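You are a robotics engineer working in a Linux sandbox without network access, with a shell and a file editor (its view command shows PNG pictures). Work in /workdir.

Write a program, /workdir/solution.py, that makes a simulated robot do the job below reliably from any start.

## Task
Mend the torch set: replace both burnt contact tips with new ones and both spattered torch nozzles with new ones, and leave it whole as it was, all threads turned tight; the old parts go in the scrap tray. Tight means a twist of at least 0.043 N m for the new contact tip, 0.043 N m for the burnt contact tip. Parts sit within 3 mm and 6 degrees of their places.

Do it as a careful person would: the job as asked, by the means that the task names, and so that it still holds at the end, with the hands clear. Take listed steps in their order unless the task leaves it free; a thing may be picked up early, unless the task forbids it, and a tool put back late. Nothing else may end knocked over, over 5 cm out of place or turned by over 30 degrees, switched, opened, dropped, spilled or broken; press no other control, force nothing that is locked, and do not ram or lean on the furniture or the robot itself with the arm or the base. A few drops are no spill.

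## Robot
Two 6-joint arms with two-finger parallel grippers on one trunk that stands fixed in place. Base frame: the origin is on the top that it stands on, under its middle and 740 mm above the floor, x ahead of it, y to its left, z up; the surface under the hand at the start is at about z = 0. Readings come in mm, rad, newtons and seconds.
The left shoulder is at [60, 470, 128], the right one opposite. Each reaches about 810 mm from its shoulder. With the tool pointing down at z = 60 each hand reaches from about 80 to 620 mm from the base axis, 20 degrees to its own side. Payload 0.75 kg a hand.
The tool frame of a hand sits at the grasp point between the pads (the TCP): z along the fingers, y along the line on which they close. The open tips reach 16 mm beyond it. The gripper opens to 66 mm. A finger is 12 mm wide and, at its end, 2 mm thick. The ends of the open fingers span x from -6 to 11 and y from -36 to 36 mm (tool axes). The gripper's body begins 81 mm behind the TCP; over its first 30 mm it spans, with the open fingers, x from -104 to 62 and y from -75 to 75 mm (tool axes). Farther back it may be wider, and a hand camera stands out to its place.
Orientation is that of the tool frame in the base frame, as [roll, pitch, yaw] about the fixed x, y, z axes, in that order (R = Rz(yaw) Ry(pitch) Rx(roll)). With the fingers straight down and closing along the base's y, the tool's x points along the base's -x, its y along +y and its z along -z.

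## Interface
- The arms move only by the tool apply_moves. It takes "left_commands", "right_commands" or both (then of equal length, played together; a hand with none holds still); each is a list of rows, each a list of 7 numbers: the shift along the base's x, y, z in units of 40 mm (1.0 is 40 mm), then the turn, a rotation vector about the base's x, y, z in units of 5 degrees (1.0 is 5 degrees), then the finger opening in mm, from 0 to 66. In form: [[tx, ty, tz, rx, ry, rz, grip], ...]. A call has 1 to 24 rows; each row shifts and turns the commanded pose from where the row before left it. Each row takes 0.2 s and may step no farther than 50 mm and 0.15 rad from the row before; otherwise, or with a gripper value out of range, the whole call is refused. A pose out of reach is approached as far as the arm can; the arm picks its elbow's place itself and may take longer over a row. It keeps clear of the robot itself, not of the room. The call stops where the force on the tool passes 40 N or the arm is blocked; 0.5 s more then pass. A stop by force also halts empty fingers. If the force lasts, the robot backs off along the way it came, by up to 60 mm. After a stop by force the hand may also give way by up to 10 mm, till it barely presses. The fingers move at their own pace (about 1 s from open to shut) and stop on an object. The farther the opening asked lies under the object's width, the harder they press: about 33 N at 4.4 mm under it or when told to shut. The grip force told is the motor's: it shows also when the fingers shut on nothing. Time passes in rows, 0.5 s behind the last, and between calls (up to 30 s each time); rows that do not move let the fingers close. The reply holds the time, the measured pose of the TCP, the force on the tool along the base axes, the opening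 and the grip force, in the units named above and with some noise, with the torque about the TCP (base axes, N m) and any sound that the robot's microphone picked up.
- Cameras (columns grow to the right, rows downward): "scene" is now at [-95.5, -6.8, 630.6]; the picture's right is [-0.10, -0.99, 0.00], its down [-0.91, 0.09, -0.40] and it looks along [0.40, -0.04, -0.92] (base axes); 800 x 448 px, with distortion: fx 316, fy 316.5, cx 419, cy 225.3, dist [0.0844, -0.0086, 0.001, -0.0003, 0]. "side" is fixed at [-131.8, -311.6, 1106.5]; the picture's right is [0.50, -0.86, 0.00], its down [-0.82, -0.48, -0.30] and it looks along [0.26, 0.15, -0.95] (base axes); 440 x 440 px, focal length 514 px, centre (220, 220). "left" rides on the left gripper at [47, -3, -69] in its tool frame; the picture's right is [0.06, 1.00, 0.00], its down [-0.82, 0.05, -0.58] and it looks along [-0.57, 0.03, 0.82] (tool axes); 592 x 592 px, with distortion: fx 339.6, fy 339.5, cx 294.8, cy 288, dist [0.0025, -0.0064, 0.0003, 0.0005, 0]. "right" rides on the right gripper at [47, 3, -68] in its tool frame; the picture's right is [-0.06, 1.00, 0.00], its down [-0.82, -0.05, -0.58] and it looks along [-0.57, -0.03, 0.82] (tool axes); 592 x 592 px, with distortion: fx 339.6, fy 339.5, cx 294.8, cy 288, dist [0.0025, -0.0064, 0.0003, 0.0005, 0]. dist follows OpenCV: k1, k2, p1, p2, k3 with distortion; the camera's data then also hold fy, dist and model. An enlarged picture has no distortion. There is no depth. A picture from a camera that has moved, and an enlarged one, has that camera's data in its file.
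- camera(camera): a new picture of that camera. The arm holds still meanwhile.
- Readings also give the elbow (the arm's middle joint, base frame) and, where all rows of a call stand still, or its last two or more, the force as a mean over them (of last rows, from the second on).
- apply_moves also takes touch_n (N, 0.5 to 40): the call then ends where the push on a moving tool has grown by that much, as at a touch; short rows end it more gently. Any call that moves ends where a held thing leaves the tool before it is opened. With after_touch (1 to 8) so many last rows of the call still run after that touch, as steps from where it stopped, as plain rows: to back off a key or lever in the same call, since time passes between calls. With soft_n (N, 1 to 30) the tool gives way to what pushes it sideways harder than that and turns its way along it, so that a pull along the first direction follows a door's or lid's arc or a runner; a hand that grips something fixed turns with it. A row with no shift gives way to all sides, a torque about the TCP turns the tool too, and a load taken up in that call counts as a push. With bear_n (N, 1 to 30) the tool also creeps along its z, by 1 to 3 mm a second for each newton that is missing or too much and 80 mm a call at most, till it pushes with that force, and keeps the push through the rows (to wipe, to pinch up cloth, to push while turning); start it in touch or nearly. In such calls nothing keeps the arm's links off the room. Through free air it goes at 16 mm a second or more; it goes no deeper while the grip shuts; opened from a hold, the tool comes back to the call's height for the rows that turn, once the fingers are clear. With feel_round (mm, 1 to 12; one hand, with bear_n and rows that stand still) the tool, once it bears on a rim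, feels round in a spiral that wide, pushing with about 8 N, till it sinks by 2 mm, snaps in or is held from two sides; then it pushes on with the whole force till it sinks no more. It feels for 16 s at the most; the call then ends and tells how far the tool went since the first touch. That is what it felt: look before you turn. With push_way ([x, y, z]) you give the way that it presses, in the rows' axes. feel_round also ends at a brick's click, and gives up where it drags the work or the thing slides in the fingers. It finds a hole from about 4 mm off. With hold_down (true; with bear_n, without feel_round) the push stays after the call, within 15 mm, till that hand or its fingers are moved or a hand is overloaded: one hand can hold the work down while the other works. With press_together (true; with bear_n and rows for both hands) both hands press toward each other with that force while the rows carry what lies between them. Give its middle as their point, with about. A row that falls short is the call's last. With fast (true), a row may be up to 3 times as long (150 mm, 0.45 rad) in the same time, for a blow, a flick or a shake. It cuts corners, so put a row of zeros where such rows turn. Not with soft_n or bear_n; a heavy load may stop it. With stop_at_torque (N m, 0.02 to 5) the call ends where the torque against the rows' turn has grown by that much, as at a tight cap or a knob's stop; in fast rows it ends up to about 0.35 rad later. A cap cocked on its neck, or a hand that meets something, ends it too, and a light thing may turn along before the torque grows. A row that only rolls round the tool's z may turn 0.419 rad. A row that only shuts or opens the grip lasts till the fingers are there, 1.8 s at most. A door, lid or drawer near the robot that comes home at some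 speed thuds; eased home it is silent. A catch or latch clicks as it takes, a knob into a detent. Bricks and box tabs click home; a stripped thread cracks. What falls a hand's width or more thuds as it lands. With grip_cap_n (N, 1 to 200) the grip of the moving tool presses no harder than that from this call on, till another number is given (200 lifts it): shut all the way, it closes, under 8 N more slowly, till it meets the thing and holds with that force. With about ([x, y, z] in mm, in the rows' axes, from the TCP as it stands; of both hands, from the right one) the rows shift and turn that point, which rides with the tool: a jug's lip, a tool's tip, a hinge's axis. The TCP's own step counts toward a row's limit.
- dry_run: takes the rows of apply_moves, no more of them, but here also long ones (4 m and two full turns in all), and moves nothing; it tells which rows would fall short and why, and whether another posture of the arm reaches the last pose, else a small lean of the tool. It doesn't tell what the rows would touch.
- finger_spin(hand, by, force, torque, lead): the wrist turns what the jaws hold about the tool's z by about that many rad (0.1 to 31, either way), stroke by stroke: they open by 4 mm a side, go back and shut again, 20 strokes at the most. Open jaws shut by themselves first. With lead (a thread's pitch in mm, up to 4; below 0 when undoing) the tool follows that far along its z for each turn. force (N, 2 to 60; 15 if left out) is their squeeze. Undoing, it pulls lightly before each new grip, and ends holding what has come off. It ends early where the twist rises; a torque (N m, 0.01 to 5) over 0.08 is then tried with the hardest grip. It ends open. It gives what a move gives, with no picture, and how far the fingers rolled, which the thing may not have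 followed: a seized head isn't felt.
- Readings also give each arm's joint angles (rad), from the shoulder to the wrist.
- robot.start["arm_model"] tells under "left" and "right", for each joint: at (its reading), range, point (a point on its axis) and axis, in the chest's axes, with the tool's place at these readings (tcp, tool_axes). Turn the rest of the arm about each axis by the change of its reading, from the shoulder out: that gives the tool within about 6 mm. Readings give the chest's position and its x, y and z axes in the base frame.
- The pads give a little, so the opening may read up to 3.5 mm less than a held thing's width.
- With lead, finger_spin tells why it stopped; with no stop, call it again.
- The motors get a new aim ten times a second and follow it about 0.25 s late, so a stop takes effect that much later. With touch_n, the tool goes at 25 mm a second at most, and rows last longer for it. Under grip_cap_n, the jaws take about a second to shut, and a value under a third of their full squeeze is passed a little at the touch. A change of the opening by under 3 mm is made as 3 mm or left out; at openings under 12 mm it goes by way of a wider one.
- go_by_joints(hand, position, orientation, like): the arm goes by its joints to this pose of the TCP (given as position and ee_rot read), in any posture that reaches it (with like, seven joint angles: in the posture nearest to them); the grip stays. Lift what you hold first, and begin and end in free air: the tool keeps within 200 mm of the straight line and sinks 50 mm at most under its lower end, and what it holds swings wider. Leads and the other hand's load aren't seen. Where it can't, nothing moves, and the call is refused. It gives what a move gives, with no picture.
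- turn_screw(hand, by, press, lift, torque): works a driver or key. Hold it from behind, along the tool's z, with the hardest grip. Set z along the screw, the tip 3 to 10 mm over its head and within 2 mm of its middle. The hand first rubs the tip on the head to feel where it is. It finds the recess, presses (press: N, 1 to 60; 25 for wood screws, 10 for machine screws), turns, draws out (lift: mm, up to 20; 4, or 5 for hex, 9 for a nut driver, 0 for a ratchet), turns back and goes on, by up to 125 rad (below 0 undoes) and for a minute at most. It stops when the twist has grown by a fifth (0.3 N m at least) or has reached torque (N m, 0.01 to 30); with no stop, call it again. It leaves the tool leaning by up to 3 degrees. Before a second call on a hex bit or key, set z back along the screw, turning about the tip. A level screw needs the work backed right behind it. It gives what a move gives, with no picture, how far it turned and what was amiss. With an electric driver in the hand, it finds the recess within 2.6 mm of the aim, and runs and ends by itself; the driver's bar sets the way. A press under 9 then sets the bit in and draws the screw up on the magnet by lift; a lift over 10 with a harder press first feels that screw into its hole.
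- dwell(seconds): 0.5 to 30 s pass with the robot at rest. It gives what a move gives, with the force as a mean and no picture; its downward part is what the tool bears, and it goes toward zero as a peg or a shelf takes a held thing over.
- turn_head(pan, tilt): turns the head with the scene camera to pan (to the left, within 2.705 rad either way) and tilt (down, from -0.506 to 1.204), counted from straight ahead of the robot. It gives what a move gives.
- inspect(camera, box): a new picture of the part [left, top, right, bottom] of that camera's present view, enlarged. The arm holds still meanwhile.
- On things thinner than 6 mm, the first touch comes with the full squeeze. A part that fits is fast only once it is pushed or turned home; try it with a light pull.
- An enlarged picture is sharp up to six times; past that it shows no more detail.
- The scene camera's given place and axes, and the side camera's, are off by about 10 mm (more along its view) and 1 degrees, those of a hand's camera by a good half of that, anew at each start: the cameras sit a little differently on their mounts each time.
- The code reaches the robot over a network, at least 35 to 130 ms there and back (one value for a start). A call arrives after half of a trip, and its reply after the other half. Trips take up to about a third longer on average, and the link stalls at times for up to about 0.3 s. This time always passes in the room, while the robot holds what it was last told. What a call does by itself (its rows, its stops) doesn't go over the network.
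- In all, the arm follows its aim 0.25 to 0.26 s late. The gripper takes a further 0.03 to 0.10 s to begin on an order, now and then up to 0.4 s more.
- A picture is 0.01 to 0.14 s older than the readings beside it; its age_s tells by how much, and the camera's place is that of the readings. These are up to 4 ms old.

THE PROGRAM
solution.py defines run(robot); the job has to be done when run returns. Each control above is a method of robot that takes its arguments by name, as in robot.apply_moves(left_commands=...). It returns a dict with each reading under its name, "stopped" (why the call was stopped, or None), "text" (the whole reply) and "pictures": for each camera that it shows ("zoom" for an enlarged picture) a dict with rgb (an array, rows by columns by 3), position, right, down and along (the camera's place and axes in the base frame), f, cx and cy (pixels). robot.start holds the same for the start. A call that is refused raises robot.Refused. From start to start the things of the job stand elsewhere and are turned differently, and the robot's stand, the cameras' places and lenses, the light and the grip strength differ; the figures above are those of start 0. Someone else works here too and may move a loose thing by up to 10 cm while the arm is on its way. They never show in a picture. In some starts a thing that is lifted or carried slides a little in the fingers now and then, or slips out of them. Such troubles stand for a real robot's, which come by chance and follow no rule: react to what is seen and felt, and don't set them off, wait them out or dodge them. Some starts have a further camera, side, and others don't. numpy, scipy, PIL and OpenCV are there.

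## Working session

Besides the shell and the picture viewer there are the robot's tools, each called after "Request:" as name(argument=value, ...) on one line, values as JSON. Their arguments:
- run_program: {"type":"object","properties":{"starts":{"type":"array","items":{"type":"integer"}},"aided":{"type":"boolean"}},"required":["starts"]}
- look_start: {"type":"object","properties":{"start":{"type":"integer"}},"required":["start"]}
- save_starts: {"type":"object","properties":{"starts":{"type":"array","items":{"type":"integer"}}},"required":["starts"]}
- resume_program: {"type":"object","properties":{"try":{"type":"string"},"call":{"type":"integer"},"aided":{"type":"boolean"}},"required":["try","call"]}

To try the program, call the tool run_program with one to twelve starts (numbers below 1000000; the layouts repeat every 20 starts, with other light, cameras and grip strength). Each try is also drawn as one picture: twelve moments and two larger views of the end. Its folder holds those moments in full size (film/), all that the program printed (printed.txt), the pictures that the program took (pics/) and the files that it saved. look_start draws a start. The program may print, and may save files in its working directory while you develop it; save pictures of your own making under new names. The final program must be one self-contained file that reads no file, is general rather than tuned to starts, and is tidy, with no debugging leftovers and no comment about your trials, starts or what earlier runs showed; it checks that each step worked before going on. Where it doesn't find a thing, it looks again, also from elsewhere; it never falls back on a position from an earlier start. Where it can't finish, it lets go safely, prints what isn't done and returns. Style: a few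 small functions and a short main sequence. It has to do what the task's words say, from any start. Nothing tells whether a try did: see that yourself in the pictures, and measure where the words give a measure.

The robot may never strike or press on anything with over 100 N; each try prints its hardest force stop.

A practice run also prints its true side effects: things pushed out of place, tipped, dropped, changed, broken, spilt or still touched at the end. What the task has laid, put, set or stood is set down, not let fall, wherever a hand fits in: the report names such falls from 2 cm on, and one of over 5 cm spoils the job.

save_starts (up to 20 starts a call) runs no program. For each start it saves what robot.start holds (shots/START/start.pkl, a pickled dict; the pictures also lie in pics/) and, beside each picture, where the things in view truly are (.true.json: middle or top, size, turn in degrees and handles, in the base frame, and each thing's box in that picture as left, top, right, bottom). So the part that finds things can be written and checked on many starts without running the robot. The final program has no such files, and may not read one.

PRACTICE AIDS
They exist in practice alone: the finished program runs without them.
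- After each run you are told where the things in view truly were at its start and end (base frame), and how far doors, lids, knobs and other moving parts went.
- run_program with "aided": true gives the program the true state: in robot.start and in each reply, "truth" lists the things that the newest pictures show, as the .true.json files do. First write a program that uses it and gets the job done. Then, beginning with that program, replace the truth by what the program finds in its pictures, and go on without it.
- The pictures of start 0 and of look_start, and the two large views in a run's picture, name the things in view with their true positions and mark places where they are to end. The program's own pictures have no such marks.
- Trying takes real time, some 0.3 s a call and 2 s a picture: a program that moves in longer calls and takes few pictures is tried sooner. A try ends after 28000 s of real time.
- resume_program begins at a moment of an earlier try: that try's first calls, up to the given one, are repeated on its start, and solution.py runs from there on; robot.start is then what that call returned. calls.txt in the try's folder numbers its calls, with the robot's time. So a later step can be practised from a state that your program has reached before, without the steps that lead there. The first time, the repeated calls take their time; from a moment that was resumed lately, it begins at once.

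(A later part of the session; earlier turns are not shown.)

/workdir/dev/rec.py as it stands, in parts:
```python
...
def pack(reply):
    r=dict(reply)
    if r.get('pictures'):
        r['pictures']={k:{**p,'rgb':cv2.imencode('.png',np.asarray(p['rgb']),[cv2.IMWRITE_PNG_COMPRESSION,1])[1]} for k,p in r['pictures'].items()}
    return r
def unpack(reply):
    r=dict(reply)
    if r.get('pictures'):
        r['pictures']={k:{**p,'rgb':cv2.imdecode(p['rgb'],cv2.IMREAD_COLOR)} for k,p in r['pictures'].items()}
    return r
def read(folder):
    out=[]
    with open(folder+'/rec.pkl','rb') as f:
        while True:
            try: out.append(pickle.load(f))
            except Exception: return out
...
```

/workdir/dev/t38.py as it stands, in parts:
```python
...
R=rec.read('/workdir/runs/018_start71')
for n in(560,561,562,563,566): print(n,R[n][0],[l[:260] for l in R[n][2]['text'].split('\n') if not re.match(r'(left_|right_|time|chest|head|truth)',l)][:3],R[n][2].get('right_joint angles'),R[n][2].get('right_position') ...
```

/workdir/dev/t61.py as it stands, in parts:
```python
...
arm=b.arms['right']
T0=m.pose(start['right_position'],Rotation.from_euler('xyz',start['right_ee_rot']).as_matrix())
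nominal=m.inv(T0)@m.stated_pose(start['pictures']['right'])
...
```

Request:
run_program(starts=[4031,4032,4033,4034,4035,4036,4037,4038,4039,77016,77019,77017], aided=true)

```text
start 4031: the program ran to its end; ended at 1046 s after 608 calls; force stops 0; side effects: none; picture: runs/038_start4031/film.png
truly, at the start (base frame, mm): new contact tip middle [242.0, -313.0, 5.0], turned -175.0 degrees; new torch nozzle middle [25.0, -323.0, 13.0], turned 142.0 degrees; new contact tip middle [69.0, -115.0, 5.0], turned -13.0 degrees; new torch nozzle middle [122.0, -124.0, 13.0], turned -110.0 degrees; burnt contact tip middle [197.0, 65.0, 149.0], turned -90.0 degrees; burnt contact tip middle [197.0, -85.0, 149.0], turned -90.0 degrees; spattered torch nozzle middle [197.0, 65.0, 135.0], turned -90.0 degrees; spattered torch nozzle middle [197.0, -85.0, 135.0], turned -90.0 degrees; scrap tray top [234.0, 306.0, 4.0], turned -109.0 degrees; torch neck leaflet middle [433.0, -60.0, 133.0], turned -105.0 degrees; scrap tray middle [234.0, 306.0, 15.0], turned -109.0 degrees
truly, at the end (base frame, mm): new contact tip middle [197.0, -85.0, 149.0], turned -177.0 degrees; new torch nozzle middle [197.0, 65.0, 135.0], turned -72.0 degrees; new contact tip middle [197.0, 65.0, 149.0], turned 60.0 degrees; new torch nozzle middle [197.0, -85.0, 135.0], turned -147.0 degrees; burnt contact tip middle [269.0, 256.0, 20.0], turned 41.0 degrees; burnt contact tip middle [299.0, 341.0, 20.0], turned 71.0 degrees; spattered torch nozzle middle [227.0, 270.0, 34.0], turned 29.0 degrees; spattered torch nozzle middle [286.0, 296.0, 34.0], turned -122.0 degrees; scrap tray top [234.0, 306.0, 4.0], turned -109.0 degrees; scrap tray middle [234.0, 306.0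, 15.0], turned -109.0 degrees; tripod work light middle [149.0, 906.0, -40.0], turned 90.0 degrees

start 4032: the program ran to its end; ended at 982 s after 586 calls; force stops 0; side effects: none; picture: runs/038_start4032/film.png
truly, at the start (base frame, mm): new contact tip middle [100.0, -97.0, 5.0], turned -87.0 degrees; new torch nozzle middle [39.0, -224.0, 13.0], turned 15.0 degrees; new contact tip middle [247.0, -170.0, 5.0], turned -21.0 degrees; new torch nozzle middle [190.0, -192.0, 20.0], turned 124.0 degrees; burnt contact tip middle [197.0, 65.0, 149.0], turned -90.0 degrees; burnt contact tip middle [197.0, -85.0, 149.0], turned -90.0 degrees; spattered torch nozzle middle [197.0, 65.0, 135.0], turned -90.0 degrees; spattered torch nozzle middle [197.0, -85.0, 135.0], turned -90.0 degrees; scrap tray top [134.0, 229.0, 4.0], turned -64.0 degrees; torch neck leaflet middle [423.0, -50.0, 133.0], turned -84.0 degrees; scrap tray middle [134.0, 229.0, 15.0], turned -64.0 degrees
truly, at the end (base frame, mm): new contact tip middle [197.0, -85.0, 149.0], turned -67.0 degrees; new torch nozzle middle [197.0, -85.0, 135.0], turned -164.0 degrees; new contact tip middle [197.0, 65.0, 149.0], turned -121.0 degrees; new torch nozzle middle [197.0, 65.0, 135.0], turned -146.0 degrees; burnt contact tip middle [180.0, 250.0, 20.0], turned 40.0 degrees; burnt contact tip middle [198.0, 208.0, 20.0], turned 1.0 degrees; spattered torch nozzle middle [118.0, 170.0, 34.0], turned -121.0 degrees; spattered torch nozzle middle [140.0, 229.0, 34.0], turned -120.0 degrees; scrap tray top [134.0, 228.0, 4.0], turned -64.0 degrees; scrap tray middle [134.0, 228.0, 15.0], turned -64.0 degrees; tripod work light middle [149.0, 906.0, -40.0], turned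 90.0 degrees

start 4033: the program ran to its end; ended at 1047 s after 601 calls; force stops 0; side effects: none; picture: runs/038_start4033/film.png
truly, at the start (base frame, mm): new contact tip middle [32.0, -85.0, 5.0], turned -130.0 degrees; new torch nozzle middle [115.0, -2.0, 13.0], turned -163.0 degrees; new contact tip middle [104.0, -116.0, 5.0], turned 22.0 degrees; new torch nozzle middle [244.0, -253.0, 13.0], turned 81.0 degrees; burnt contact tip middle [197.0, 65.0, 149.0], turned -90.0 degrees; burnt contact tip middle [197.0, -85.0, 149.0], turned -90.0 degrees; spattered torch nozzle middle [197.0, 65.0, 135.0], turned -90.0 degrees; spattered torch nozzle middle [197.0, -85.0, 135.0], turned -90.0 degrees; scrap tray top [243.0, 282.0, 4.0], turned -117.0 degrees; torch neck leaflet middle [507.0, -42.0, 133.0], turned -91.0 degrees; scrap tray middle [243.0, 282.0, 15.0], turned -117.0 degrees
truly, at the end (base frame, mm): new contact tip middle [197.0, 65.0, 149.0], turned -76.0 degrees; new torch nozzle middle [197.0, -85.0, 135.0], turned -37.0 degrees; new contact tip middle [197.0, -85.0, 149.0], turned -19.0 degrees; new torch nozzle middle [197.0, 65.0, 135.0], turned -134.0 degrees; burnt contact tip middle [189.0, 267.0, 20.0], turned 161.0 degrees; burnt contact tip middle [248.0, 288.0, 20.0], turned 38.0 degrees; spattered torch nozzle middle [267.0, 227.0, 34.0], turned -90.0 degrees; spattered torch nozzle middle [310.0, 307.0, 34.0], turned -121.0 degrees; scrap tray top [244.0, 281.0, 4.0], turned -117.0 degrees; scrap tray middle [244.0, 281.0, 15.0], turned -117.0 degrees; tripod work light middle [149.0, 906.0, -40.0], turned 90.0 degrees

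start 4034: the program ran to its end; ended at 1083 s after 733 calls; force stops 0; side effects: none; picture: runs/038_start4034/film.png
truly, at the start (base frame, mm): new contact tip middle [79.0, 23.0, 5.0], turned -30.0 degrees; new torch nozzle middle [183.0, -78.0, 23.0], turned -31.0 degrees; new contact tip middle [18.0, -235.0, 5.0], turned -176.0 degrees; new torch nozzle middle [83.0, -317.0, 27.0], turned 129.0 degrees; burnt contact tip middle [147.0, 15.0, 149.0], turned -90.0 degrees; burnt contact tip middle [147.0, -135.0, 149.0], turned -90.0 degrees; spattered torch nozzle middle [147.0, 15.0, 135.0], turned -90.0 degrees; spattered torch nozzle middle [147.0, -135.0, 135.0], turned -90.0 degrees; scrap tray top [144.0, 269.0, 4.0], turned -70.0 degrees; scrap tray middle [144.0, 269.0, 15.0], turned -70.0 degrees; tripod work light middle [99.0, 856.0, -40.0], turned 90.0 degrees
truly, at the end (base frame, mm): new contact tip middle [147.0, 15.0, 149.0], turned 55.0 degrees; new torch nozzle middle [147.0, 15.0, 135.0], turned -5.0 degrees; new contact tip middle [147.0, -135.0, 149.0], turned -21.0 degrees; new torch nozzle middle [147.0, -135.0, 135.0], turned -27.0 degrees; burnt contact tip middle [106.0, 253.0, 20.0], turned 166.0 degrees; burnt contact tip middle [206.0, 242.0, 20.0], turned 1.0 degrees; spattered torch nozzle middle [122.0, 213.0, 34.0], turned 31.0 degrees; spattered torch nozzle middle [152.0, 270.0, 34.0], turned -119.0 degrees; scrap tray top [144.0, 269.0, 4.0], turned -70.0 degrees; scrap tray middle [144.0, 269.0, 15.0], turned -70.0 degrees; tripod work light middle [99.0, 856.0, -40.0], turned 90.0 degrees
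renew: no hand fits in at the contact tip

start 4035: the program ran to its end; ended at 1097 s after 644 calls; force stops 0; side effects: none; picture: runs/038_start4035/film.png
truly, at the start (base frame, mm): new contact tip middle [142.0, 44.0, 5.0], turned 131.0 degrees; new torch nozzle middle [225.0, -194.0, 13.0], turned 62.0 degrees; new contact tip middle [58.0, -305.0, 5.0], turned -167.0 degrees; new torch nozzle middle [248.0, -372.0, 13.0], turned -46.0 degrees; burnt contact tip middle [197.0, 65.0, 149.0], turned -90.0 degrees; burnt contact tip middle [197.0, -85.0, 149.0], turned -90.0 degrees; spattered torch nozzle middle [197.0, 65.0, 135.0], turned -90.0 degrees; spattered torch nozzle middle [197.0, -85.0, 135.0], turned -90.0 degrees; scrap tray top [109.0, 251.0, 4.0], turned -97.0 degrees; scrap tray middle [109.0, 251.0, 15.0], turned -97.0 degrees; torch neck leaflet middle [374.0, -10.0, 133.0], turned -85.0 degrees
truly, at the end (base frame, mm): new contact tip middle [197.0, 65.0, 149.0], turned 91.0 degrees; new torch nozzle middle [197.0, -85.0, 135.0], turned -119.0 degrees; new contact tip middle [197.0, -85.0, 149.0], turned -74.0 degrees; new torch nozzle middle [197.0, 65.0, 135.0], turned -115.0 degrees; burnt contact tip middle [102.0, 212.0, 20.0], turned 9.0 degrees; burnt contact tip middle [66.0, 259.0, 20.0], turned 101.0 degrees; spattered torch nozzle middle [62.0, 214.0, 34.0], turned -122.0 degrees; spattered torch nozzle middle [157.0, 242.0, 34.0], turned -148.0 degrees; scrap tray top [110.0, 250.0, 4.0], turned -97.0 degrees; scrap tray middle [110.0, 250.0, 15.0], turned -97.0 degrees; tripod work light middle [149.0, 906.0, -40.0], turned 90.0 degrees

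start 4036: the program ran to its end; ended at 1005 s after 597 calls; force stops 0; side effects: none; picture: runs/038_start4036/film.png
truly, at the start (base frame, mm): new contact tip middle [216.0, -358.0, 5.0], turned -51.0 degrees; new torch nozzle middle [9.0, -96.0, 13.0], turned 101.0 degrees; new contact tip middle [48.0, -82.0, 5.0], turned 136.0 degrees; new torch nozzle middle [115.0, -136.0, 22.0], turned 114.0 degrees; burnt contact tip middle [147.0, 15.0, 149.0], turned -90.0 degrees; burnt contact tip middle [147.0, -135.0, 149.0], turned -90.0 degrees; spattered torch nozzle middle [147.0, 15.0, 135.0], turned -90.0 degrees; spattered torch nozzle middle [147.0, -135.0, 135.0], turned -90.0 degrees; scrap tray top [25.0, 247.0, 4.0], turned -85.0 degrees; torch neck leaflet middle [394.0, -161.0, 133.0], turned -75.0 degrees; tripod work light middle [99.0, 856.0, -40.0], turned 90.0 degrees
truly, at the end (base frame, mm): new contact tip middle [147.0, -135.0, 149.0], turned -178.0 degrees; new torch nozzle middle [147.0, -135.0, 135.0], turned -152.0 degrees; new contact tip middle [147.0, 15.0, 149.0], turned -99.0 degrees; new torch nozzle middle [147.0, 15.0, 135.0], turned -44.0 degrees; burnt contact tip middle [32.0, 200.0, 20.0], turned 73.0 degrees; burnt contact tip middle [78.0, 205.0, 20.0], turned -23.0 degrees; spattered torch nozzle middle [-14.0, 195.0, 34.0], turned -118.0 degrees; spattered torch nozzle middle [30.0, 246.0, 34.0], turned -150.0 degrees; scrap tray top [25.0, 247.0, 4.0], turned -85.0 degrees; tripod work light middle [99.0, 856.0, -40.0], turned 90.0 degrees; torch neck leaflet middle [394.0, -161.0, 133.0], turned -75.0 degrees

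start 4037: the program ran to its end; ended at 1092 s after 677 calls; force stops 0; side effects: none; picture: runs/038_start4037/film.png
truly, at the start (base frame, mm): new contact tip middle [66.0, -136.0, 5.0], turned 166.0 degrees; new torch nozzle middle [161.0, -86.0, 23.0], turned -73.0 degrees; new contact tip middle [36.0, -212.0, 5.0], turned 82.0 degrees; new torch nozzle middle [87.0, -70.0, 17.0], turned -123.0 degrees; burnt contact tip middle [147.0, 15.0, 149.0], turned -90.0 degrees; burnt contact tip middle [147.0, -135.0, 149.0], turned -90.0 degrees; spattered torch nozzle middle [147.0, 15.0, 135.0], turned -90.0 degrees; spattered torch nozzle middle [147.0, -135.0, 135.0], turned -90.0 degrees; scrap tray top [139.0, 227.0, 4.0], turned -128.0 degrees; tripod work light middle [99.0, 856.0, -40.0], turned 90.0 degrees; scrap tray middle [139.0, 227.0, 15.0], turned -128.0 degrees
truly, at the end (base frame, mm): new contact tip middle [147.0, 15.0, 149.0], turned -80.0 degrees; new torch nozzle middle [147.0, -135.0, 135.0], turned 8.0 degrees; new contact tip middle [147.0, -135.0, 149.0], turned -39.0 degrees; new torch nozzle middle [147.0, 15.0, 135.0], turned -158.0 degrees; burnt contact tip middle [174.0, 265.0, 20.0], turned 36.0 degrees; burnt contact tip middle [211.0, 239.0, 20.0], turned 12.0 degrees; spattered torch nozzle middle [152.0, 167.0, 34.0], turned 32.0 degrees; spattered torch nozzle middle [148.0, 229.0, 34.0], turned -125.0 degrees; scrap tray top [139.0, 226.0, 4.0], turned -128.0 degrees; tripod work light middle [99.0, 856.0, -40.0], turned 90.0 degrees; scrap tray middle [139.0, 226.0, 15.0], turned -128.0 degrees
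renew: the right arm stopped in row 13 (right hand): the held thing left the tool
renew: the right arm stopped in row 7 (right hand): the held thing left the tool

start 4038: the program ran to its end; ended at 1040 s after 607 calls; force stops 0; side effects: none; picture: runs/038_start4038/film.png
truly, at the start (base frame, mm): new contact tip middle [58.0, -144.0, 5.0], turned -147.0 degrees; new torch nozzle middle [219.0, -172.0, 12.0], turned -154.0 degrees; new contact tip middle [244.0, -226.0, 5.0], turned 163.0 degrees; new torch nozzle middle [178.0, -9.0, 23.0], turned 179.0 degrees; burnt contact tip middle [197.0, 65.0, 149.0], turned -90.0 degrees; burnt contact tip middle [197.0, -85.0, 149.0], turned -90.0 degrees; spattered torch nozzle middle [197.0, 65.0, 135.0], turned -90.0 degrees; spattered torch nozzle middle [197.0, -85.0, 135.0], turned -90.0 degrees; scrap tray top [118.0, 243.0, 4.0], turned -59.0 degrees; torch neck leaflet middle [448.0, -78.0, 133.0], turned -101.0 degrees; scrap tray middle [118.0, 243.0, 15.0], turned -59.0 degrees
truly, at the end (base frame, mm): new contact tip middle [197.0, 65.0, 149.0], turned -122.0 degrees; new torch nozzle middle [197.0, -85.0, 135.0], turned -136.0 degrees; new contact tip middle [197.0, -85.0, 149.0], turned -178.0 degrees; new torch nozzle middle [197.0, 65.0, 135.0], turned 55.0 degrees; burnt contact tip middle [86.0, 219.0, 20.0], turned 134.0 degrees; burnt contact tip middle [106.0, 181.0, 20.0], turned 68.0 degrees; spattered torch nozzle middle [124.0, 244.0, 34.0], turned 0.0 degrees; spattered torch nozzle middle [185.0, 230.0, 34.0], turned -153.0 degrees; scrap tray top [118.0, 242.0, 4.0], turned -59.0 degrees; scrap tray middle [118.0, 242.0, 15.0], turned -59.0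 degrees; tripod work light middle [149.0, 906.0, -40.0], turned 90.0 degrees

start 4039: the program ran to its end; ended at 1074 s after 599 calls; force stops 0; side effects: none; picture: runs/038_start4039/film.png
truly, at the start (base frame, mm): new contact tip middle [206.0, -350.0, 5.0], turned 17.0 degrees; new torch nozzle middle [142.0, -58.0, 23.0], turned -50.0 degrees; new contact tip middle [165.0, -197.0, 5.0], turned -91.0 degrees; new torch nozzle middle [122.0, -170.0, 23.0], turned -2.0 degrees; burnt contact tip middle [147.0, 15.0, 149.0], turned -90.0 degrees; burnt contact tip middle [147.0, -135.0, 149.0], turned -90.0 degrees; spattered torch nozzle middle [147.0, 15.0, 135.0], turned -90.0 degrees; spattered torch nozzle middle [147.0, -135.0, 135.0], turned -90.0 degrees; scrap tray top [106.0, 256.0, 4.0], turned -79.0 degrees; torch neck leaflet middle [373.0, 21.0, 133.0], turned -98.0 degrees; scrap tray middle [106.0, 256.0, 15.0], turned -79.0 degrees; tripod work light middle [99.0, 856.0, -40.0], turned 90.0 degrees
truly, at the end (base frame, mm): new contact tip middle [147.0, -135.0, 149.0], turned 165.0 degrees; new torch nozzle middle [147.0, -135.0, 135.0], turned -56.0 degrees; new contact tip middle [147.0, 15.0, 149.0], turned -121.0 degrees; new torch nozzle middle [147.0, 15.0, 135.0], turned -134.0 degrees; burnt contact tip middle [124.0, 212.0, 20.0], turned 35.0 degrees; burnt contact tip middle [70.0, 249.0, 20.0], turned 96.0 degrees; spattered torch nozzle middle [76.0, 207.0, 34.0], turned -119.0 degrees; spattered torch nozzle middle [159.0, 264.0, 34.0], turned 122.0 degrees; scrap tray top [106.0, 256.0, 4.0], turned -79.0 degrees; tripod work light middle [99.0, 856.0, -40.0], turned 90.0 degrees; scrap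 tray middle [106.0, 256.0, 15.0], turned -79.0 degrees

start 77016: the program ran to its end; ended at 1092 s after 749 calls; force stops 0; side effects: none; picture: runs/038_start77016/film.png
truly, at the start (base frame, mm): new contact tip middle [216.0, -358.0, 5.0], turned -51.0 degrees; new torch nozzle middle [9.0, -96.0, 13.0], turned 101.0 degrees; new contact tip middle [48.0, -82.0, 5.0], turned 136.0 degrees; new torch nozzle middle [115.0, -136.0, 22.0], turned 114.0 degrees; burnt contact tip middle [147.0, 15.0, 149.0], turned -90.0 degrees; burnt contact tip middle [147.0, -135.0, 149.0], turned -90.0 degrees; spattered torch nozzle middle [147.0, 15.0, 135.0], turned -90.0 degrees; spattered torch nozzle middle [147.0, -135.0, 135.0], turned -90.0 degrees; scrap tray top [25.0, 247.0, 4.0], turned -85.0 degrees; torch neck leaflet middle [394.0, -161.0, 133.0], turned -75.0 degrees; tripod work light middle [99.0, 856.0, -40.0], turned 90.0 degrees
truly, at the end (base frame, mm): new contact tip middle [147.0, -135.0, 149.0], turned 161.0 degrees; new torch nozzle middle [147.0, 15.0, 135.0], turned -155.0 degrees; new contact tip middle [147.0, 15.0, 149.0], turned -98.0 degrees; new torch nozzle middle [147.0, -135.0, 135.0], turned -115.0 degrees; burnt contact tip middle [35.0, 199.0, 20.0], turned 10.0 degrees; burnt contact tip middle [-18.0, 286.0, 20.0], turned -23.0 degrees; spattered torch nozzle middle [-11.0, 196.0, 34.0], turned -119.0 degrees; spattered torch nozzle middle [86.0, 252.0, 16.0], turned 63.0 degrees; scrap tray top [26.0, 245.0, 4.0], turned -85.0 degrees; tripod work light middle [99.0, 856.0, -40.0], turned 90.0 degrees; torch neck leaflet middle [394.0, -161.0, 133.0], turned -75.0 degrees

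start 77019: the program ran to its end; ended at 1601 s after 984 calls; force stops 0; side effects: new nozzle1 on the floor; picture: runs/038_start77019/film.png
truly, at the start (base frame, mm): new contact tip middle [206.0, -350.0, 5.0], turned 17.0 degrees; new torch nozzle middle [142.0, -58.0, 23.0], turned -50.0 degrees; new contact tip middle [165.0, -197.0, 5.0], turned -91.0 degrees; new torch nozzle middle [122.0, -170.0, 23.0], turned -2.0 degrees; burnt contact tip middle [147.0, 15.0, 149.0], turned -90.0 degrees; burnt contact tip middle [147.0, -135.0, 149.0], turned -90.0 degrees; spattered torch nozzle middle [147.0, 15.0, 135.0], turned -90.0 degrees; spattered torch nozzle middle [147.0, -135.0, 135.0], turned -90.0 degrees; scrap tray top [106.0, 256.0, 4.0], turned -79.0 degrees; scrap tray middle [106.0, 256.0, 15.0], turned -79.0 degrees; tripod work light middle [99.0, 856.0, -40.0], turned 90.0 degrees
truly, at the end (base frame, mm): new contact tip middle [147.0, -135.0, 149.0], turned -166.0 degrees; new torch nozzle middle [147.0, -135.0, 135.0], turned -57.0 degrees; new contact tip middle [147.0, 15.0, 149.0], turned -146.0 degrees; new torch nozzle middle [-285.0, 27.0, -727.0], turned 37.0 degrees; burnt contact tip middle [166.0, 223.0, 20.0], turned 157.0 degrees; burnt contact tip middle [111.0, 258.0, 20.0], turned 130.0 degrees; spattered torch nozzle middle [76.0, 206.0, 34.0], turned -118.0 degrees; spattered torch nozzle middle [158.0, 270.0, 34.0], turned 122.0 degrees; scrap tray top [106.0, 256.0, 4.0], turned -79.0 degrees; tripod work light middle [99.0, 856.0, -40.0], turned 90.0 degrees; scrap tray middle [106.0, 256.0, 15.0], turned -79.0 degrees
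renew: the right hand shut to 0.0 mm instead of 32
renew: the right hand shut to 0.0 mm instead of 32
renew: the right hand does not get to the contact tip
renew: the right hand shut to 0.0 mm instead of 10
renew: no nozzle is to be found
renew: no nozzle is to be found
renew: no nozzle is to be found
renew: no nozzle is to be found
renew: no nozzle is to be found
renew: no nozzle is to be found
Not done: renew the left nozzle.

start 77017: the program ran to its end; ended at 1035 s after 622 calls; force stops 0; side effects: none; picture: runs/038_start77017/film.png
truly, at the start (base frame, mm): new contact tip middle [66.0, -136.0, 5.0], turned 166.0 degrees; new torch nozzle middle [161.0, -86.0, 23.0], turned -73.0 degrees; new contact tip middle [36.0, -212.0, 5.0], turned 82.0 degrees; new torch nozzle middle [87.0, -70.0, 17.0], turned -123.0 degrees; burnt contact tip middle [147.0, 15.0, 149.0], turned -90.0 degrees; burnt contact tip middle [147.0, -135.0, 149.0], turned -90.0 degrees; spattered torch nozzle middle [147.0, 15.0, 135.0], turned -90.0 degrees; spattered torch nozzle middle [147.0, -135.0, 135.0], turned -90.0 degrees; scrap tray top [139.0, 227.0, 4.0], turned -128.0 degrees; tripod work light middle [99.0, 856.0, -40.0], turned 90.0 degrees; scrap tray middle [139.0, 227.0, 15.0], turned -128.0 degrees
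truly, at the end (base frame, mm): new contact tip middle [147.0, 15.0, 149.0], turned -124.0 degrees; new torch nozzle middle [147.0, 15.0, 135.0], turned 73.0 degrees; new contact tip middle [147.0, -135.0, 149.0], turned -51.0 degrees; new torch nozzle middle [147.0, -135.0, 135.0], turned -42.0 degrees; burnt contact tip middle [119.0, 197.0, 20.0], turned 160.0 degrees; burnt contact tip middle [208.0, 243.0, 20.0], turned 5.0 degrees; spattered torch nozzle middle [153.0, 169.0, 34.0], turned 32.0 degrees; spattered torch nozzle middle [146.0, 232.0, 34.0], turned -1.0 degrees; scrap tray top [139.0, 226.0, 4.0], turned -128.0 degrees; tripod work light middle [99.0, 856.0, -40.0], turned 90.0 degrees; scrap tray middle [139.0, 226.0, 15.0], turned -128.0 degrees
```

```bash
cd /workdir; f=runs/038_start77019/log.txt; awk '/> renew left contact/,/> renew left nozzle/' $f | grep -v "  fit \|> travel\|> survey\|> search\|plan none\|check\|free_hands" | awk '/> put_on/{skip=1} /> renew/{skip=0} !skip' | grep -v "glide r \[ 260\|glide l \[260" | cut -c1-260 | sed 's/tray \[[^]]*\] holder \[[^]]*\] leaflet \[[^]]*\]//' | head -110
```

```text
331 t566  > renew left contact tip
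336 t566   survey  n[143.  -58.6  23. ][-0.7 -0.7 -0. ] n[ 122.9 -171.    23. ][-0. -1.  0.] c[ 166.2 -197.7    5.3][ 1.  -0.  -0.1]
337 t566   plan room -3.1 right [ 166.2 -197.7    5.3] toolz [-0.   0.2 -1. ] w 10 o 24 skew 15 cost 1.0
337 t566   plan room 0.7 right [ 166.2 -197.7    5.3] toolz [-0.   0.5 -0.9] w 32 o 42 skew 0 cost 0.9
337 t566   > pick 
341 t579     glide r [ 168.5 -224.5   58.2] miss [ 0.1  0.8 -0.1] 0.3 dq [  4.   4.  -5. -11.   0.  14.] F [0.0, 0.6, 0.6]
342 t579    > grab 
344 t582     glide r [ 166.  -209.    31.5] miss [-5.2 -1.1 -1.3] 1.6 dq [  0.   2.   0.  15.  26. -18.] F [-1.0, -0.5, 0.3]
345 t583     glide r [ 166.  -209.    31.5] miss [-4.8 -1.5 -1.5] 1.5 dq [-1.  2.  0. 10. 25. -7.] F [0.1, 0.5, -0.5]
346 t584     glide r [ 166.  -209.    31.5] miss [-4.3 -1.  -1.1] 1.4 dq [ 1.  2. -1.  1. 23. -6.] F [0.1, 0.0, -0.1]
347 t586     glide r [ 166.  -209.    31.5] miss [-3.9 -1.5 -1.3] 1.2 dq [ 1.  1.  1. -2. 20.  3.] F [0.6, -0.3, 0.4]
348 t587     glide r [ 166.  -209.    31.5] miss [-3.8 -1.4 -1.2] 1.2 dq [ 1.  1. -0. -3. 20.  4.] F [0.7, -0.2, 0.3]
349 t588     glide r [ 166.  -209.    31.5] miss [-3.7 -1.2 -1. ] 1.2 dq [ 1.  1. -1. -5. 20.  4.] F [-0.9, -0.5, 0.4]
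350 t591     STOP stopped in row 11 (right hand): the force on the tool changed by as much as was asked; the commanded pose now lies on the row's line, as far along as the tool got
351 t592     TEXT heard: thud
351 t592     glide r [ 166.8 -201.9   19. ] miss [-6.8 -0.6  3.9] 2.0 dq [  1. -18.  -6. -55.  49.  55.] F [0.4, -0.4, 0.0]
352 t594     STOP stopped in row 6 (right hand): the force on the tool changed by as much as was asked; the commanded pose now lies on the row's line, as far along as the tool got
352 t594     TEXT heard: thud
353 t595     glide r [ 166.8 -201.9   19. ] miss [-5.3 -0.6  2.6] 1.8 dq [ -3. -11.  -6. -39.  44.  40.] F [1.2, -0.4, 0.8]
353 t595     creep r miss [-5.3 -0.6  2.6] F [1.2, -0.4, 0.8]
354 t596     TROUBLE shut the right hand shut to 0.0 mm instead of 32
354 t596  > renew left contact tip
357 t601    glide r [ 160.8 -223.8   64.1] miss [2.7 0.7 0.9] 0.9 dq [ -0.  -2.   1.  -7. -14.  12.] F [-1.1, 1.1, -0.8]
358 t604     glide r [ 163.5 -223.1  208.7] miss [1.5 0.7 0.7] 0.7 dq [ -2.  -3.   3.  -0. -11.  -4.] F [0.4, 0.4, -0.6]
366 t609   survey  n[143.1 -58.4  23.1][-0.7 -0.7 -0. ] c[ 162.6 -193.8   10.3][1. 0. 0.]
372 t609   survey  n[143.2 -58.4  23. ][-0.7 -0.7 -0. ] c[ 162.7 -193.8   10.4][ 1. -0. -0.]
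373 t609   plan room -1.9 right [ 162.7 -193.8   10.4] toolz [-0.3  0.1 -1. ] w 10 o 24 skew 15 cost 0.8
373 t609   plan room 0.0 right [ 162.7 -193.8   10.4] toolz [-0.   0.3 -1. ] w 32 o 42 skew 0 cost 0.8
373 t609   > pick 
377 t625     glide r [ 163.4 -212.    65.6] miss [1.5 2.1 0.9] 0.8 dq [  0.  -1.  -0.  -1. -13.   2.] F [0.2, 1.7, -0.3]
378 t625    > grab 
380 t628     glide r [ 165.6 -204.7   30. ] miss [0.9 1.2 0.4] 0.4 dq [-1.  0. -1.  2. -5.  2.] F [-0.3, -1.1, -1.7]
381 t629     glide r [ 165.6 -204.7   30. ] miss [1.1 2.3 1. ] 1.0 dq [  2.  -2.   1.  -1. -15.  -2.] F [-1.0, 0.1, -0.6]
382 t630     glide r [ 165.6 -204.7   30. ] miss [1.3 1.6 0.3] 0.6 dq [ -2.   1.  -0.   4. -10.  -3.] F [-0.5, -0.6, -1.7]
383 t632     glide r [ 165.6 -204.7   30. ] miss [1.3 1.7 0.4] 0.6 dq [-2.  1. -1.  4. -9. -3.] F [0.8, -0.3, -0.8]
384 t633     glide r [ 165.6 -204.7   30. ] miss [1.2 1.  0.2] 0.5 dq [ 1.  1. -1. -7. -7. 11.] F [0.8, -0.4, -0.5]
385 t634     glide r [ 165.6 -204.7   30. ] miss [1.2 1.  0.3] 0.5 dq [ 1.  0. -1. -7. -7. 12.] F [0.1, 0.0, -0.8]
386 t637     STOP stopped in row 8 (right hand): the force on the tool changed by as much as was asked; the commanded pose now lies on the row's line, as far along as the tool got
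387 t638     glide r [ 165.6 -201.    16.1] miss [ 1.2 -0.1  7.2] 0.7 dq [  3. -25.  -4. -28.  19.  31.] F [-0.4, -0.8, 0.6]
388 t639     STOP stopped in row 3 (right hand): the force on the tool changed by as much as was asked; the commanded pose now lies on the row's line, as far along as the tool got
389 t640     glide r [ 165.6 -201.    16.1] miss [ 1.  -0.1  7.3] 0.6 dq [ -1. -26.  -3. -14.  18.  11.] F [-0.6, -0.4, -0.6]
389 t640     creep r miss [ 1.  -0.1  7.3] F [-0.6, -0.4, -0.6]
390 t641     TROUBLE shut the right hand shut to 0.0 mm instead of 32
390 t641  > renew left contact tip
393 t646    glide r [ 166.4 -212.3   68.3] miss [1.1 0.4 0.5] 0.3 dq [-3. -1. -0.  0. -3.  0.] F [0.2, -0.5, 0.4]
394 t648     glide r [ 167.4 -211.9  210.4] miss [ 0.  -0.8  1.1] 0.5 dq [-2. -7.  3.  1. -3. -5.] F [-0.5, -1.9, -1.0]
402 t654   survey  n[143.2 -58.4  23. ][-0.7 -0.7 -0. ] c[ 167.3 -193.9   10.2][ 1. -0. -0.]
408 t654   survey  n[143.2 -58.4  22.9][-0.7 -0.7 -0. ] c[ 167.2 -193.9   10.4][ 1. -0. -0.]
409 t654   plan room -1.6 right [ 167.2 -193.9   10.4] toolz [-0.3  0.  -1. ] w 10 o 20 skew 0 cost 0.3
409 t654   plan room -1.6 right [ 167.2 -193.9   10.4] toolz [-0.3  0.  -1. ] w 10 o 20 skew 0 cost 0.3
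409 t654   > pick 
413 t671     glide r [ 182.3 -193.9   67.3] miss [-0.3  0.3  0.5] 0.2 dq [ 0. -2.  1.  2. -1. -3.] F [-0.9, -0.2, -0.7]
414 t671    > grab 
416 t674     glide r [ 177.6 -194.4   32.6] miss [ 0.8 -0.4 -0.7] 0.1 dq [-3.  0.  2.  1. -4. -4.] F [0.1, -0.3, -0.5]
417 t676     glide r [ 177.6 -194.4   32.6] miss [ 0.7  0.1 -0.3] 0.1 dq [-1.  1.  0. -1. -2. -1.] F [1.0, 0.1, -1.0]
418 t678     STOP stopped in row 6 (right hand): the force on the tool changed by as much as was asked; the commanded pose now lies on the row's line, as far along as the tool got
419 t678     glide r [ 174.1 -194.4   18.6] miss [1.9 0.8 8.7] 0.3 dq [ -4. -18. -13.  -5.  27.   2.] F [0.3, -1.1, -0.4]
420 t680     STOP stopped in row 3 (right hand): the force on the tool changed by as much as was asked; the commanded pose now lies on the row's line, as far along as the tool got
421 t681     glide r [ 174.1 -194.4   18.6] miss [1.8 1.3 8.7] 0.4 dq [ -4. -18. -13.  -3.  26.   1.] F [-0.8, -0.8, 0.1]
421 t681     creep r miss [1.8 1.3 8.7] F [-0.8, -0.8, 0.1]
421 t681     TROUBLE grab the right hand does not get to the contact tip
421 t681  > renew left contact tip
424 t686    glide r [ 186.9 -192.9   71.2] miss [ 0.7 -0.   1.2] 0.3 dq [-1. -4.  0. -1. -1.  1.] F [0.2, 0.2, -1.2]
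425 t688     glide r [ 187.5 -192.9  210.5] miss [ 0.3 -0.3  2. ] 0.5 dq [ 1. -5. -2. -4.  1.  6.] F [-0.1, 0.1, -0.4]
433 t696   survey  n[143.2 -58.4  23. ][-0.7 -0.7 -0. ] c[ 169.8 -195.6    4.9][ 1. -0. -0.]
439 t696   survey  n[143.1 -58.4  23.2][-0.7 -0.7 -0. ] c[ 169.8 -195.7    4.7][ 1. -0. -0.]
440 t696   plan room -3.6 right [ 169.8 -195.7    4.7] toolz [ 0.   0.2 -1. ] w 10 o 24 skew 15 cost 1.0
440 t696   plan room -2.9 right [ 169.8 -195.7    4.7] toolz [-0.   0.5 -0.9] w 32 o 42 skew 0 cost 0.9
440 t696   > pick 
444 t710     glide r [ 174.6 -206.5   62.9] miss [-1.   0.9  0.4] 0.2 dq [ 6. -0. -1. -4. -1.  6.] F [0.3, 0.3, -0.6]
445 t710    > grab 
447 t713     glide r [ 174.5 -200.2   32.7] miss [-0.3  0.6  0.5] 0.2 dq [ 4. -1.  0. -6. -2.  9.] F [1.4, -0.2, -0.3]
448 t716     STOP stopped in row 10 (right hand): the force on the tool changed by as much as was asked; the commanded pose now lies on the row's line, as far along as the tool got
449 t717     glide r [ 175.3 -197.8   18.5] miss [-0.3  0.4  4.7] 0.4 dq [  7. -15.  -4. -13.  14.  19.] F [-0.7, -1.3, 0.6]
449 t717     creep r miss [-0.3  0.4  4.7] F [-0.7, -1.3, 0.6]
450 t718     TROUBLE shut the right hand shut to 0.0 mm instead of 10
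450 t718  > renew left contact tip
453 t723    glide r [ 173.6 -204.4   70.8] miss [ 0.9 -1.3  0.4] 0.3 dq [-6. -5.  4.  3. -2. -4.] F [0.0, -0.1, -0.2]
454 t725     glide r [ 174.5 -205.7  210.7] miss [ 0.4 -0.6  0.8] 0.4 dq [-0. -4.  1. -3. -1. -4.] F [0.7, 0.9, 0.5]
462 t730   survey  n[143.1 -58.4  23.1][-0.7 -0.7 -0. ] c[ 169.8 -199.2    4.7][ 1. -0. -0.]
468 t730   survey  n[143.1 -58.4  23.2][-0.7 -0.7 -0. ] c[ 169.8 -199.1    4.8][ 1. -0. -0.]
469 t730   plan room -3.3 right [ 169.8 -199.1    4.8] toolz [ 0.   0.2 -1. ] w 10 o 24 skew 15 cost 1.0
469 t730   plan room 1.7 right [ 169.8 -199.1    4.8] toolz [-0.   0.5 -0.9] w 32 o 42 skew 0 cost 0.9
469 t730   > pick 
473 t747     glide r [ 170.7 -231.5   54.2] miss [0.7 1.3 0.7] 0.2 dq [ 2.  2. -4. -1. -2.  5.] F [0.0, -0.2, 0.2]
474 t747    > grab 
476 t750     glide r [ 170.7 -215.2   27.5] miss [0.6 0.5 0.1] 0.2 dq [-3.  3. -2.  8.  3. -9.] F [-0.9, 0.7, -1.1]
477 t753     glide r [ 170.7 -208.    15. ] miss [0.4 0.4 0.2] 0.1 dq [  0.   1.  -3. -11.   1.  12.] F [-0.5, -1.1, -0.7]
477 t753     creep r miss [0.4 0.4 0.2] F [-0.5, -1.1, -0.7]
478 t754     shut w 30.8 f 33.1 p [ 171.1 -206.4   16.3]
479 t756     glide r [ 170.7 -208.    45. ] miss [-0.1 -0.2 -0. ] 0.3 dq [ 1. -2.  4.  7. -6. -8.] F [-1.5, 0.6, -0.4]
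479 t756   > lay_aside 
480 t760     glide r [ 170.6 -208.1  210.4] miss [-0.   0.   0.6] 0.4 dq [ 3. -4.  2. -3. -5.  5.] F [0.2, -0.9, -2.1]
483 t766     glide r [ 308.5 -344.9   50.4] miss [ 0.4 -0.6  0.2] 0.3 dq [-1. -3.  1. -2. -3. -1.] F [-0.4, 0.3, -0.2]
485 t772    glide r [ 308.5 -344.9   14.9] miss [ 0.8 -0.2  0.6] 0.3 dq [ 1. -3. -1. -3. -1.  1.] F [-1.5, 0.8, -0.9]
485 t772    creep r miss [ 0.8 -0.2  0.6] F [-1.5, 0.8, -0.9]
487 t776    glide r [ 328.8 -356.2   54.8] miss [ 2.2 -0.7  2.3] 0.4 dq [-1. -3. -7. -4.  4.  2.] F [1.4, 0.1, 0.3]
488 t778    glide r [ 331.  -356.9  208.9] miss [ 0.6 -0.4  2. ] 0.3 dq [-2. -1. -6.  0.  4. -3.] F [1.0, 0.2, 0.0]
491 t782   plan room 4.0 right [ 300. -340.    5.] toolz [ 0.2 -0.1 -1. ] w 10 o 20 skew 0 cost 0.5
491 t782   > pick 
495 t790     glide r [ 294.3 -329.4   63. ] miss [0.2 0.3 0.1] 0.3 dq [ 3. -1.  1. -4. -2.  2.] F [0.1, 0.0, -0.7]
496 t790    > grab 
498 t793     glide r [ 300.1 -332.5   30.8] miss [0.8 0.4 0.8] 0.2 dq [ 1. -0. -3. -3.  2.  0.] F [-0.2, 0.2, -1.3]
499 t794     glide r [ 300.1 -332.5   30.8] miss [-0.2 -0.3 -0.2] 0.1 dq [ 0. -1.  2. -2. -1.  1.] F [-1.7, -0.9, -0.2]
500 t798     STOP stopped in row 12 (right hand): the force on the tool changed by as much as was asked; the commanded pose now lies on the row's line, as far along as the tool got
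501 t798     glide r [ 302.4 -333.4   16.6] miss [0.4 0.6 1.1] 0.2 dq [ 4. -0. -5. -5.  7.  6.] F [-0.3, -1.5, 1.4]
501 t798     creep r miss [0.4 0.6 1.1] F [-0.3, -1.5, 1.4]
502 t800     shut w 8.4 f 32.8 p [ 302.9 -332.5   17.8]
503 t802     glide r [ 302.4 -333.4   46.6] miss [0.8 0.1 0. ] 0.2 dq [-1.  1. -0. -1. -3.  2.] F [0.1, 0.2, -0.7]
582 t938  > renew right nozzle
```

```bash
cd /workdir; f=runs/038_start77019/log.txt; grep "^33[7-9] \|^34[0-2] " $f | cut -c1-200; cd dev; python3 - <<'E'
import rec,numpy as np,cv2
R=rec.read('/workdir/runs/038_start77019')
for n in (341,344,349,350,352): print(n,np.delete(R[n][2]['right_joint angles'],2).round(3).tolist(),R[n][2]['right_position'])
ims=[]
for n in (335,342,378,414):
    p=list(rec.unpack(R[n][2])['pictures'].values())[0]; im=p['rgb'][...,::-1]; h,w=im.shape[:2]; im=im[:,(w-h)//2:(w+h)//2]
    im=cv2.resize(np.uint8(255*(im/255)**.8),(380,380)); cv2.putText(im,str(n),(4,16),0,.55,(0,255,255),1); ims.append(im)
cv2.imwrite('m.png',np.hstack(ims))
E
grep -B22 -A8 "TROUBLE" ../runs/038_start4034/log.txt | grep -v " fit " | cut -c1-250 | sed 's/tray \[[^]]*\] holder \[[^]]*\] leaflet \[[^]]*\]//'
```

```text
337 t566   fit 0.53 [ 0.3  0.1  0.1 -0.   0.  -0. ] at [147.7  14.2  -0.2]
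337 t566   > search 
337 t566   plan none
337 t566   plan room -3.1 right [ 166.2 -197.7    5.3] toolz [-0.   0.2 -1. ] w 10 o 24 skew 15 cost 1.0
337 t566   plan none
337 t566   plan room 0.7 right [ 166.2 -197.7    5.3] toolz [-0.   0.5 -0.9] w 32 o 42 skew 0 cost 0.9
337 t566   > pick 
338 t572    > travel right [ 168.5 -224.5   58.2] z [-0.   0.5 -0.9] q [ 0.9 -0.3  2.6  0.6  0.5 -1.2]
341 t579     glide r [ 168.5 -224.5   58.2] miss [ 0.1  0.8 -0.1] 0.3 dq [  4.   4.  -5. -11.   0.  14.] F [0.0, 0.6, 0.6]
342 t579    fit 0.95 [ 0.1 -0.2  1.2 -5.4 -0.5  0. ] at [ 167.4 -197.6    5. ]
342 t579    fit 0.73 [-0.1 -0.2 -1.2  5.5 -0.8 -0. ] at [ 167.4 -197.6    5. ]
342 t579    > grab 
341 [0.944, -0.311, 2.611, 0.639, 0.538, -1.19] [164.2, -222.1, 56.2]
344 [1.075, -0.208, 2.646, 0.714, 0.319, -1.225] [155.4, -207.2, 29.2]
349 [1.075, -0.208, 2.648, 0.698, 0.312, -1.21] [156.9, -207.3, 29.5]
350 [1.089, -0.155, 2.634, 0.817, 0.302, -1.323] [152.4, -199.6, 21.7]
352 [1.086, -0.148, 2.635, 0.834, 0.295, -1.34] [153.6, -199.8, 20.7]
355 t572   > travel right [ 260. -470.  335.] z [-0.  0. -1.] q [ 0.  -0.5  1.7 -0.   2.   0. ]
359 t581    glide r [ 260. -470.  335.] miss [ 0.8 -0.8 -0. ] 0.1 dq [-5.  2. -1.  1. -2. -6.] F [0.2, -1.3, 2.1]
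360 t581   check right contact tip new 149.0
360 t581  > renew left contact tip
360 t581   > survey 
365 t581   survey  n[186.3 -77.1  23.8][0.5 0.9 0. ] n[  89.3 -317.1   26.2][ 0.7  0.7 -0. ] c[81.8 22.7  4.7][ 0.9 -0.5 -0. ]
366 t581   > search 
380 t581   plan room -9.2 left [81.8 22.7  4.7] toolz [-0.  0. -1.] w 10 o 24 skew 15 cost 0.6
393 t581   plan room -9.3 right [81.8 22.7  4.7] toolz [-0.  0. -1.] w 10 o 24 skew 15 cost 0.6
399 t581   plan room -8.4 left [81.8 22.7  4.7] toolz [-0.  -0.2 -1. ] w 10 o 21 skew 20 cost 2.7
405 t581   plan room -8.5 right [81.8 22.7  4.7] toolz [-0.  -0.2 -1. ] w 10 o 21 skew 20 cost 2.7
405 t581   TROUBLE renew no hand fits in at the contact tip
405 t581  > renew left contact tip
405 t581   > free_hands 
406 t591   > survey 
```

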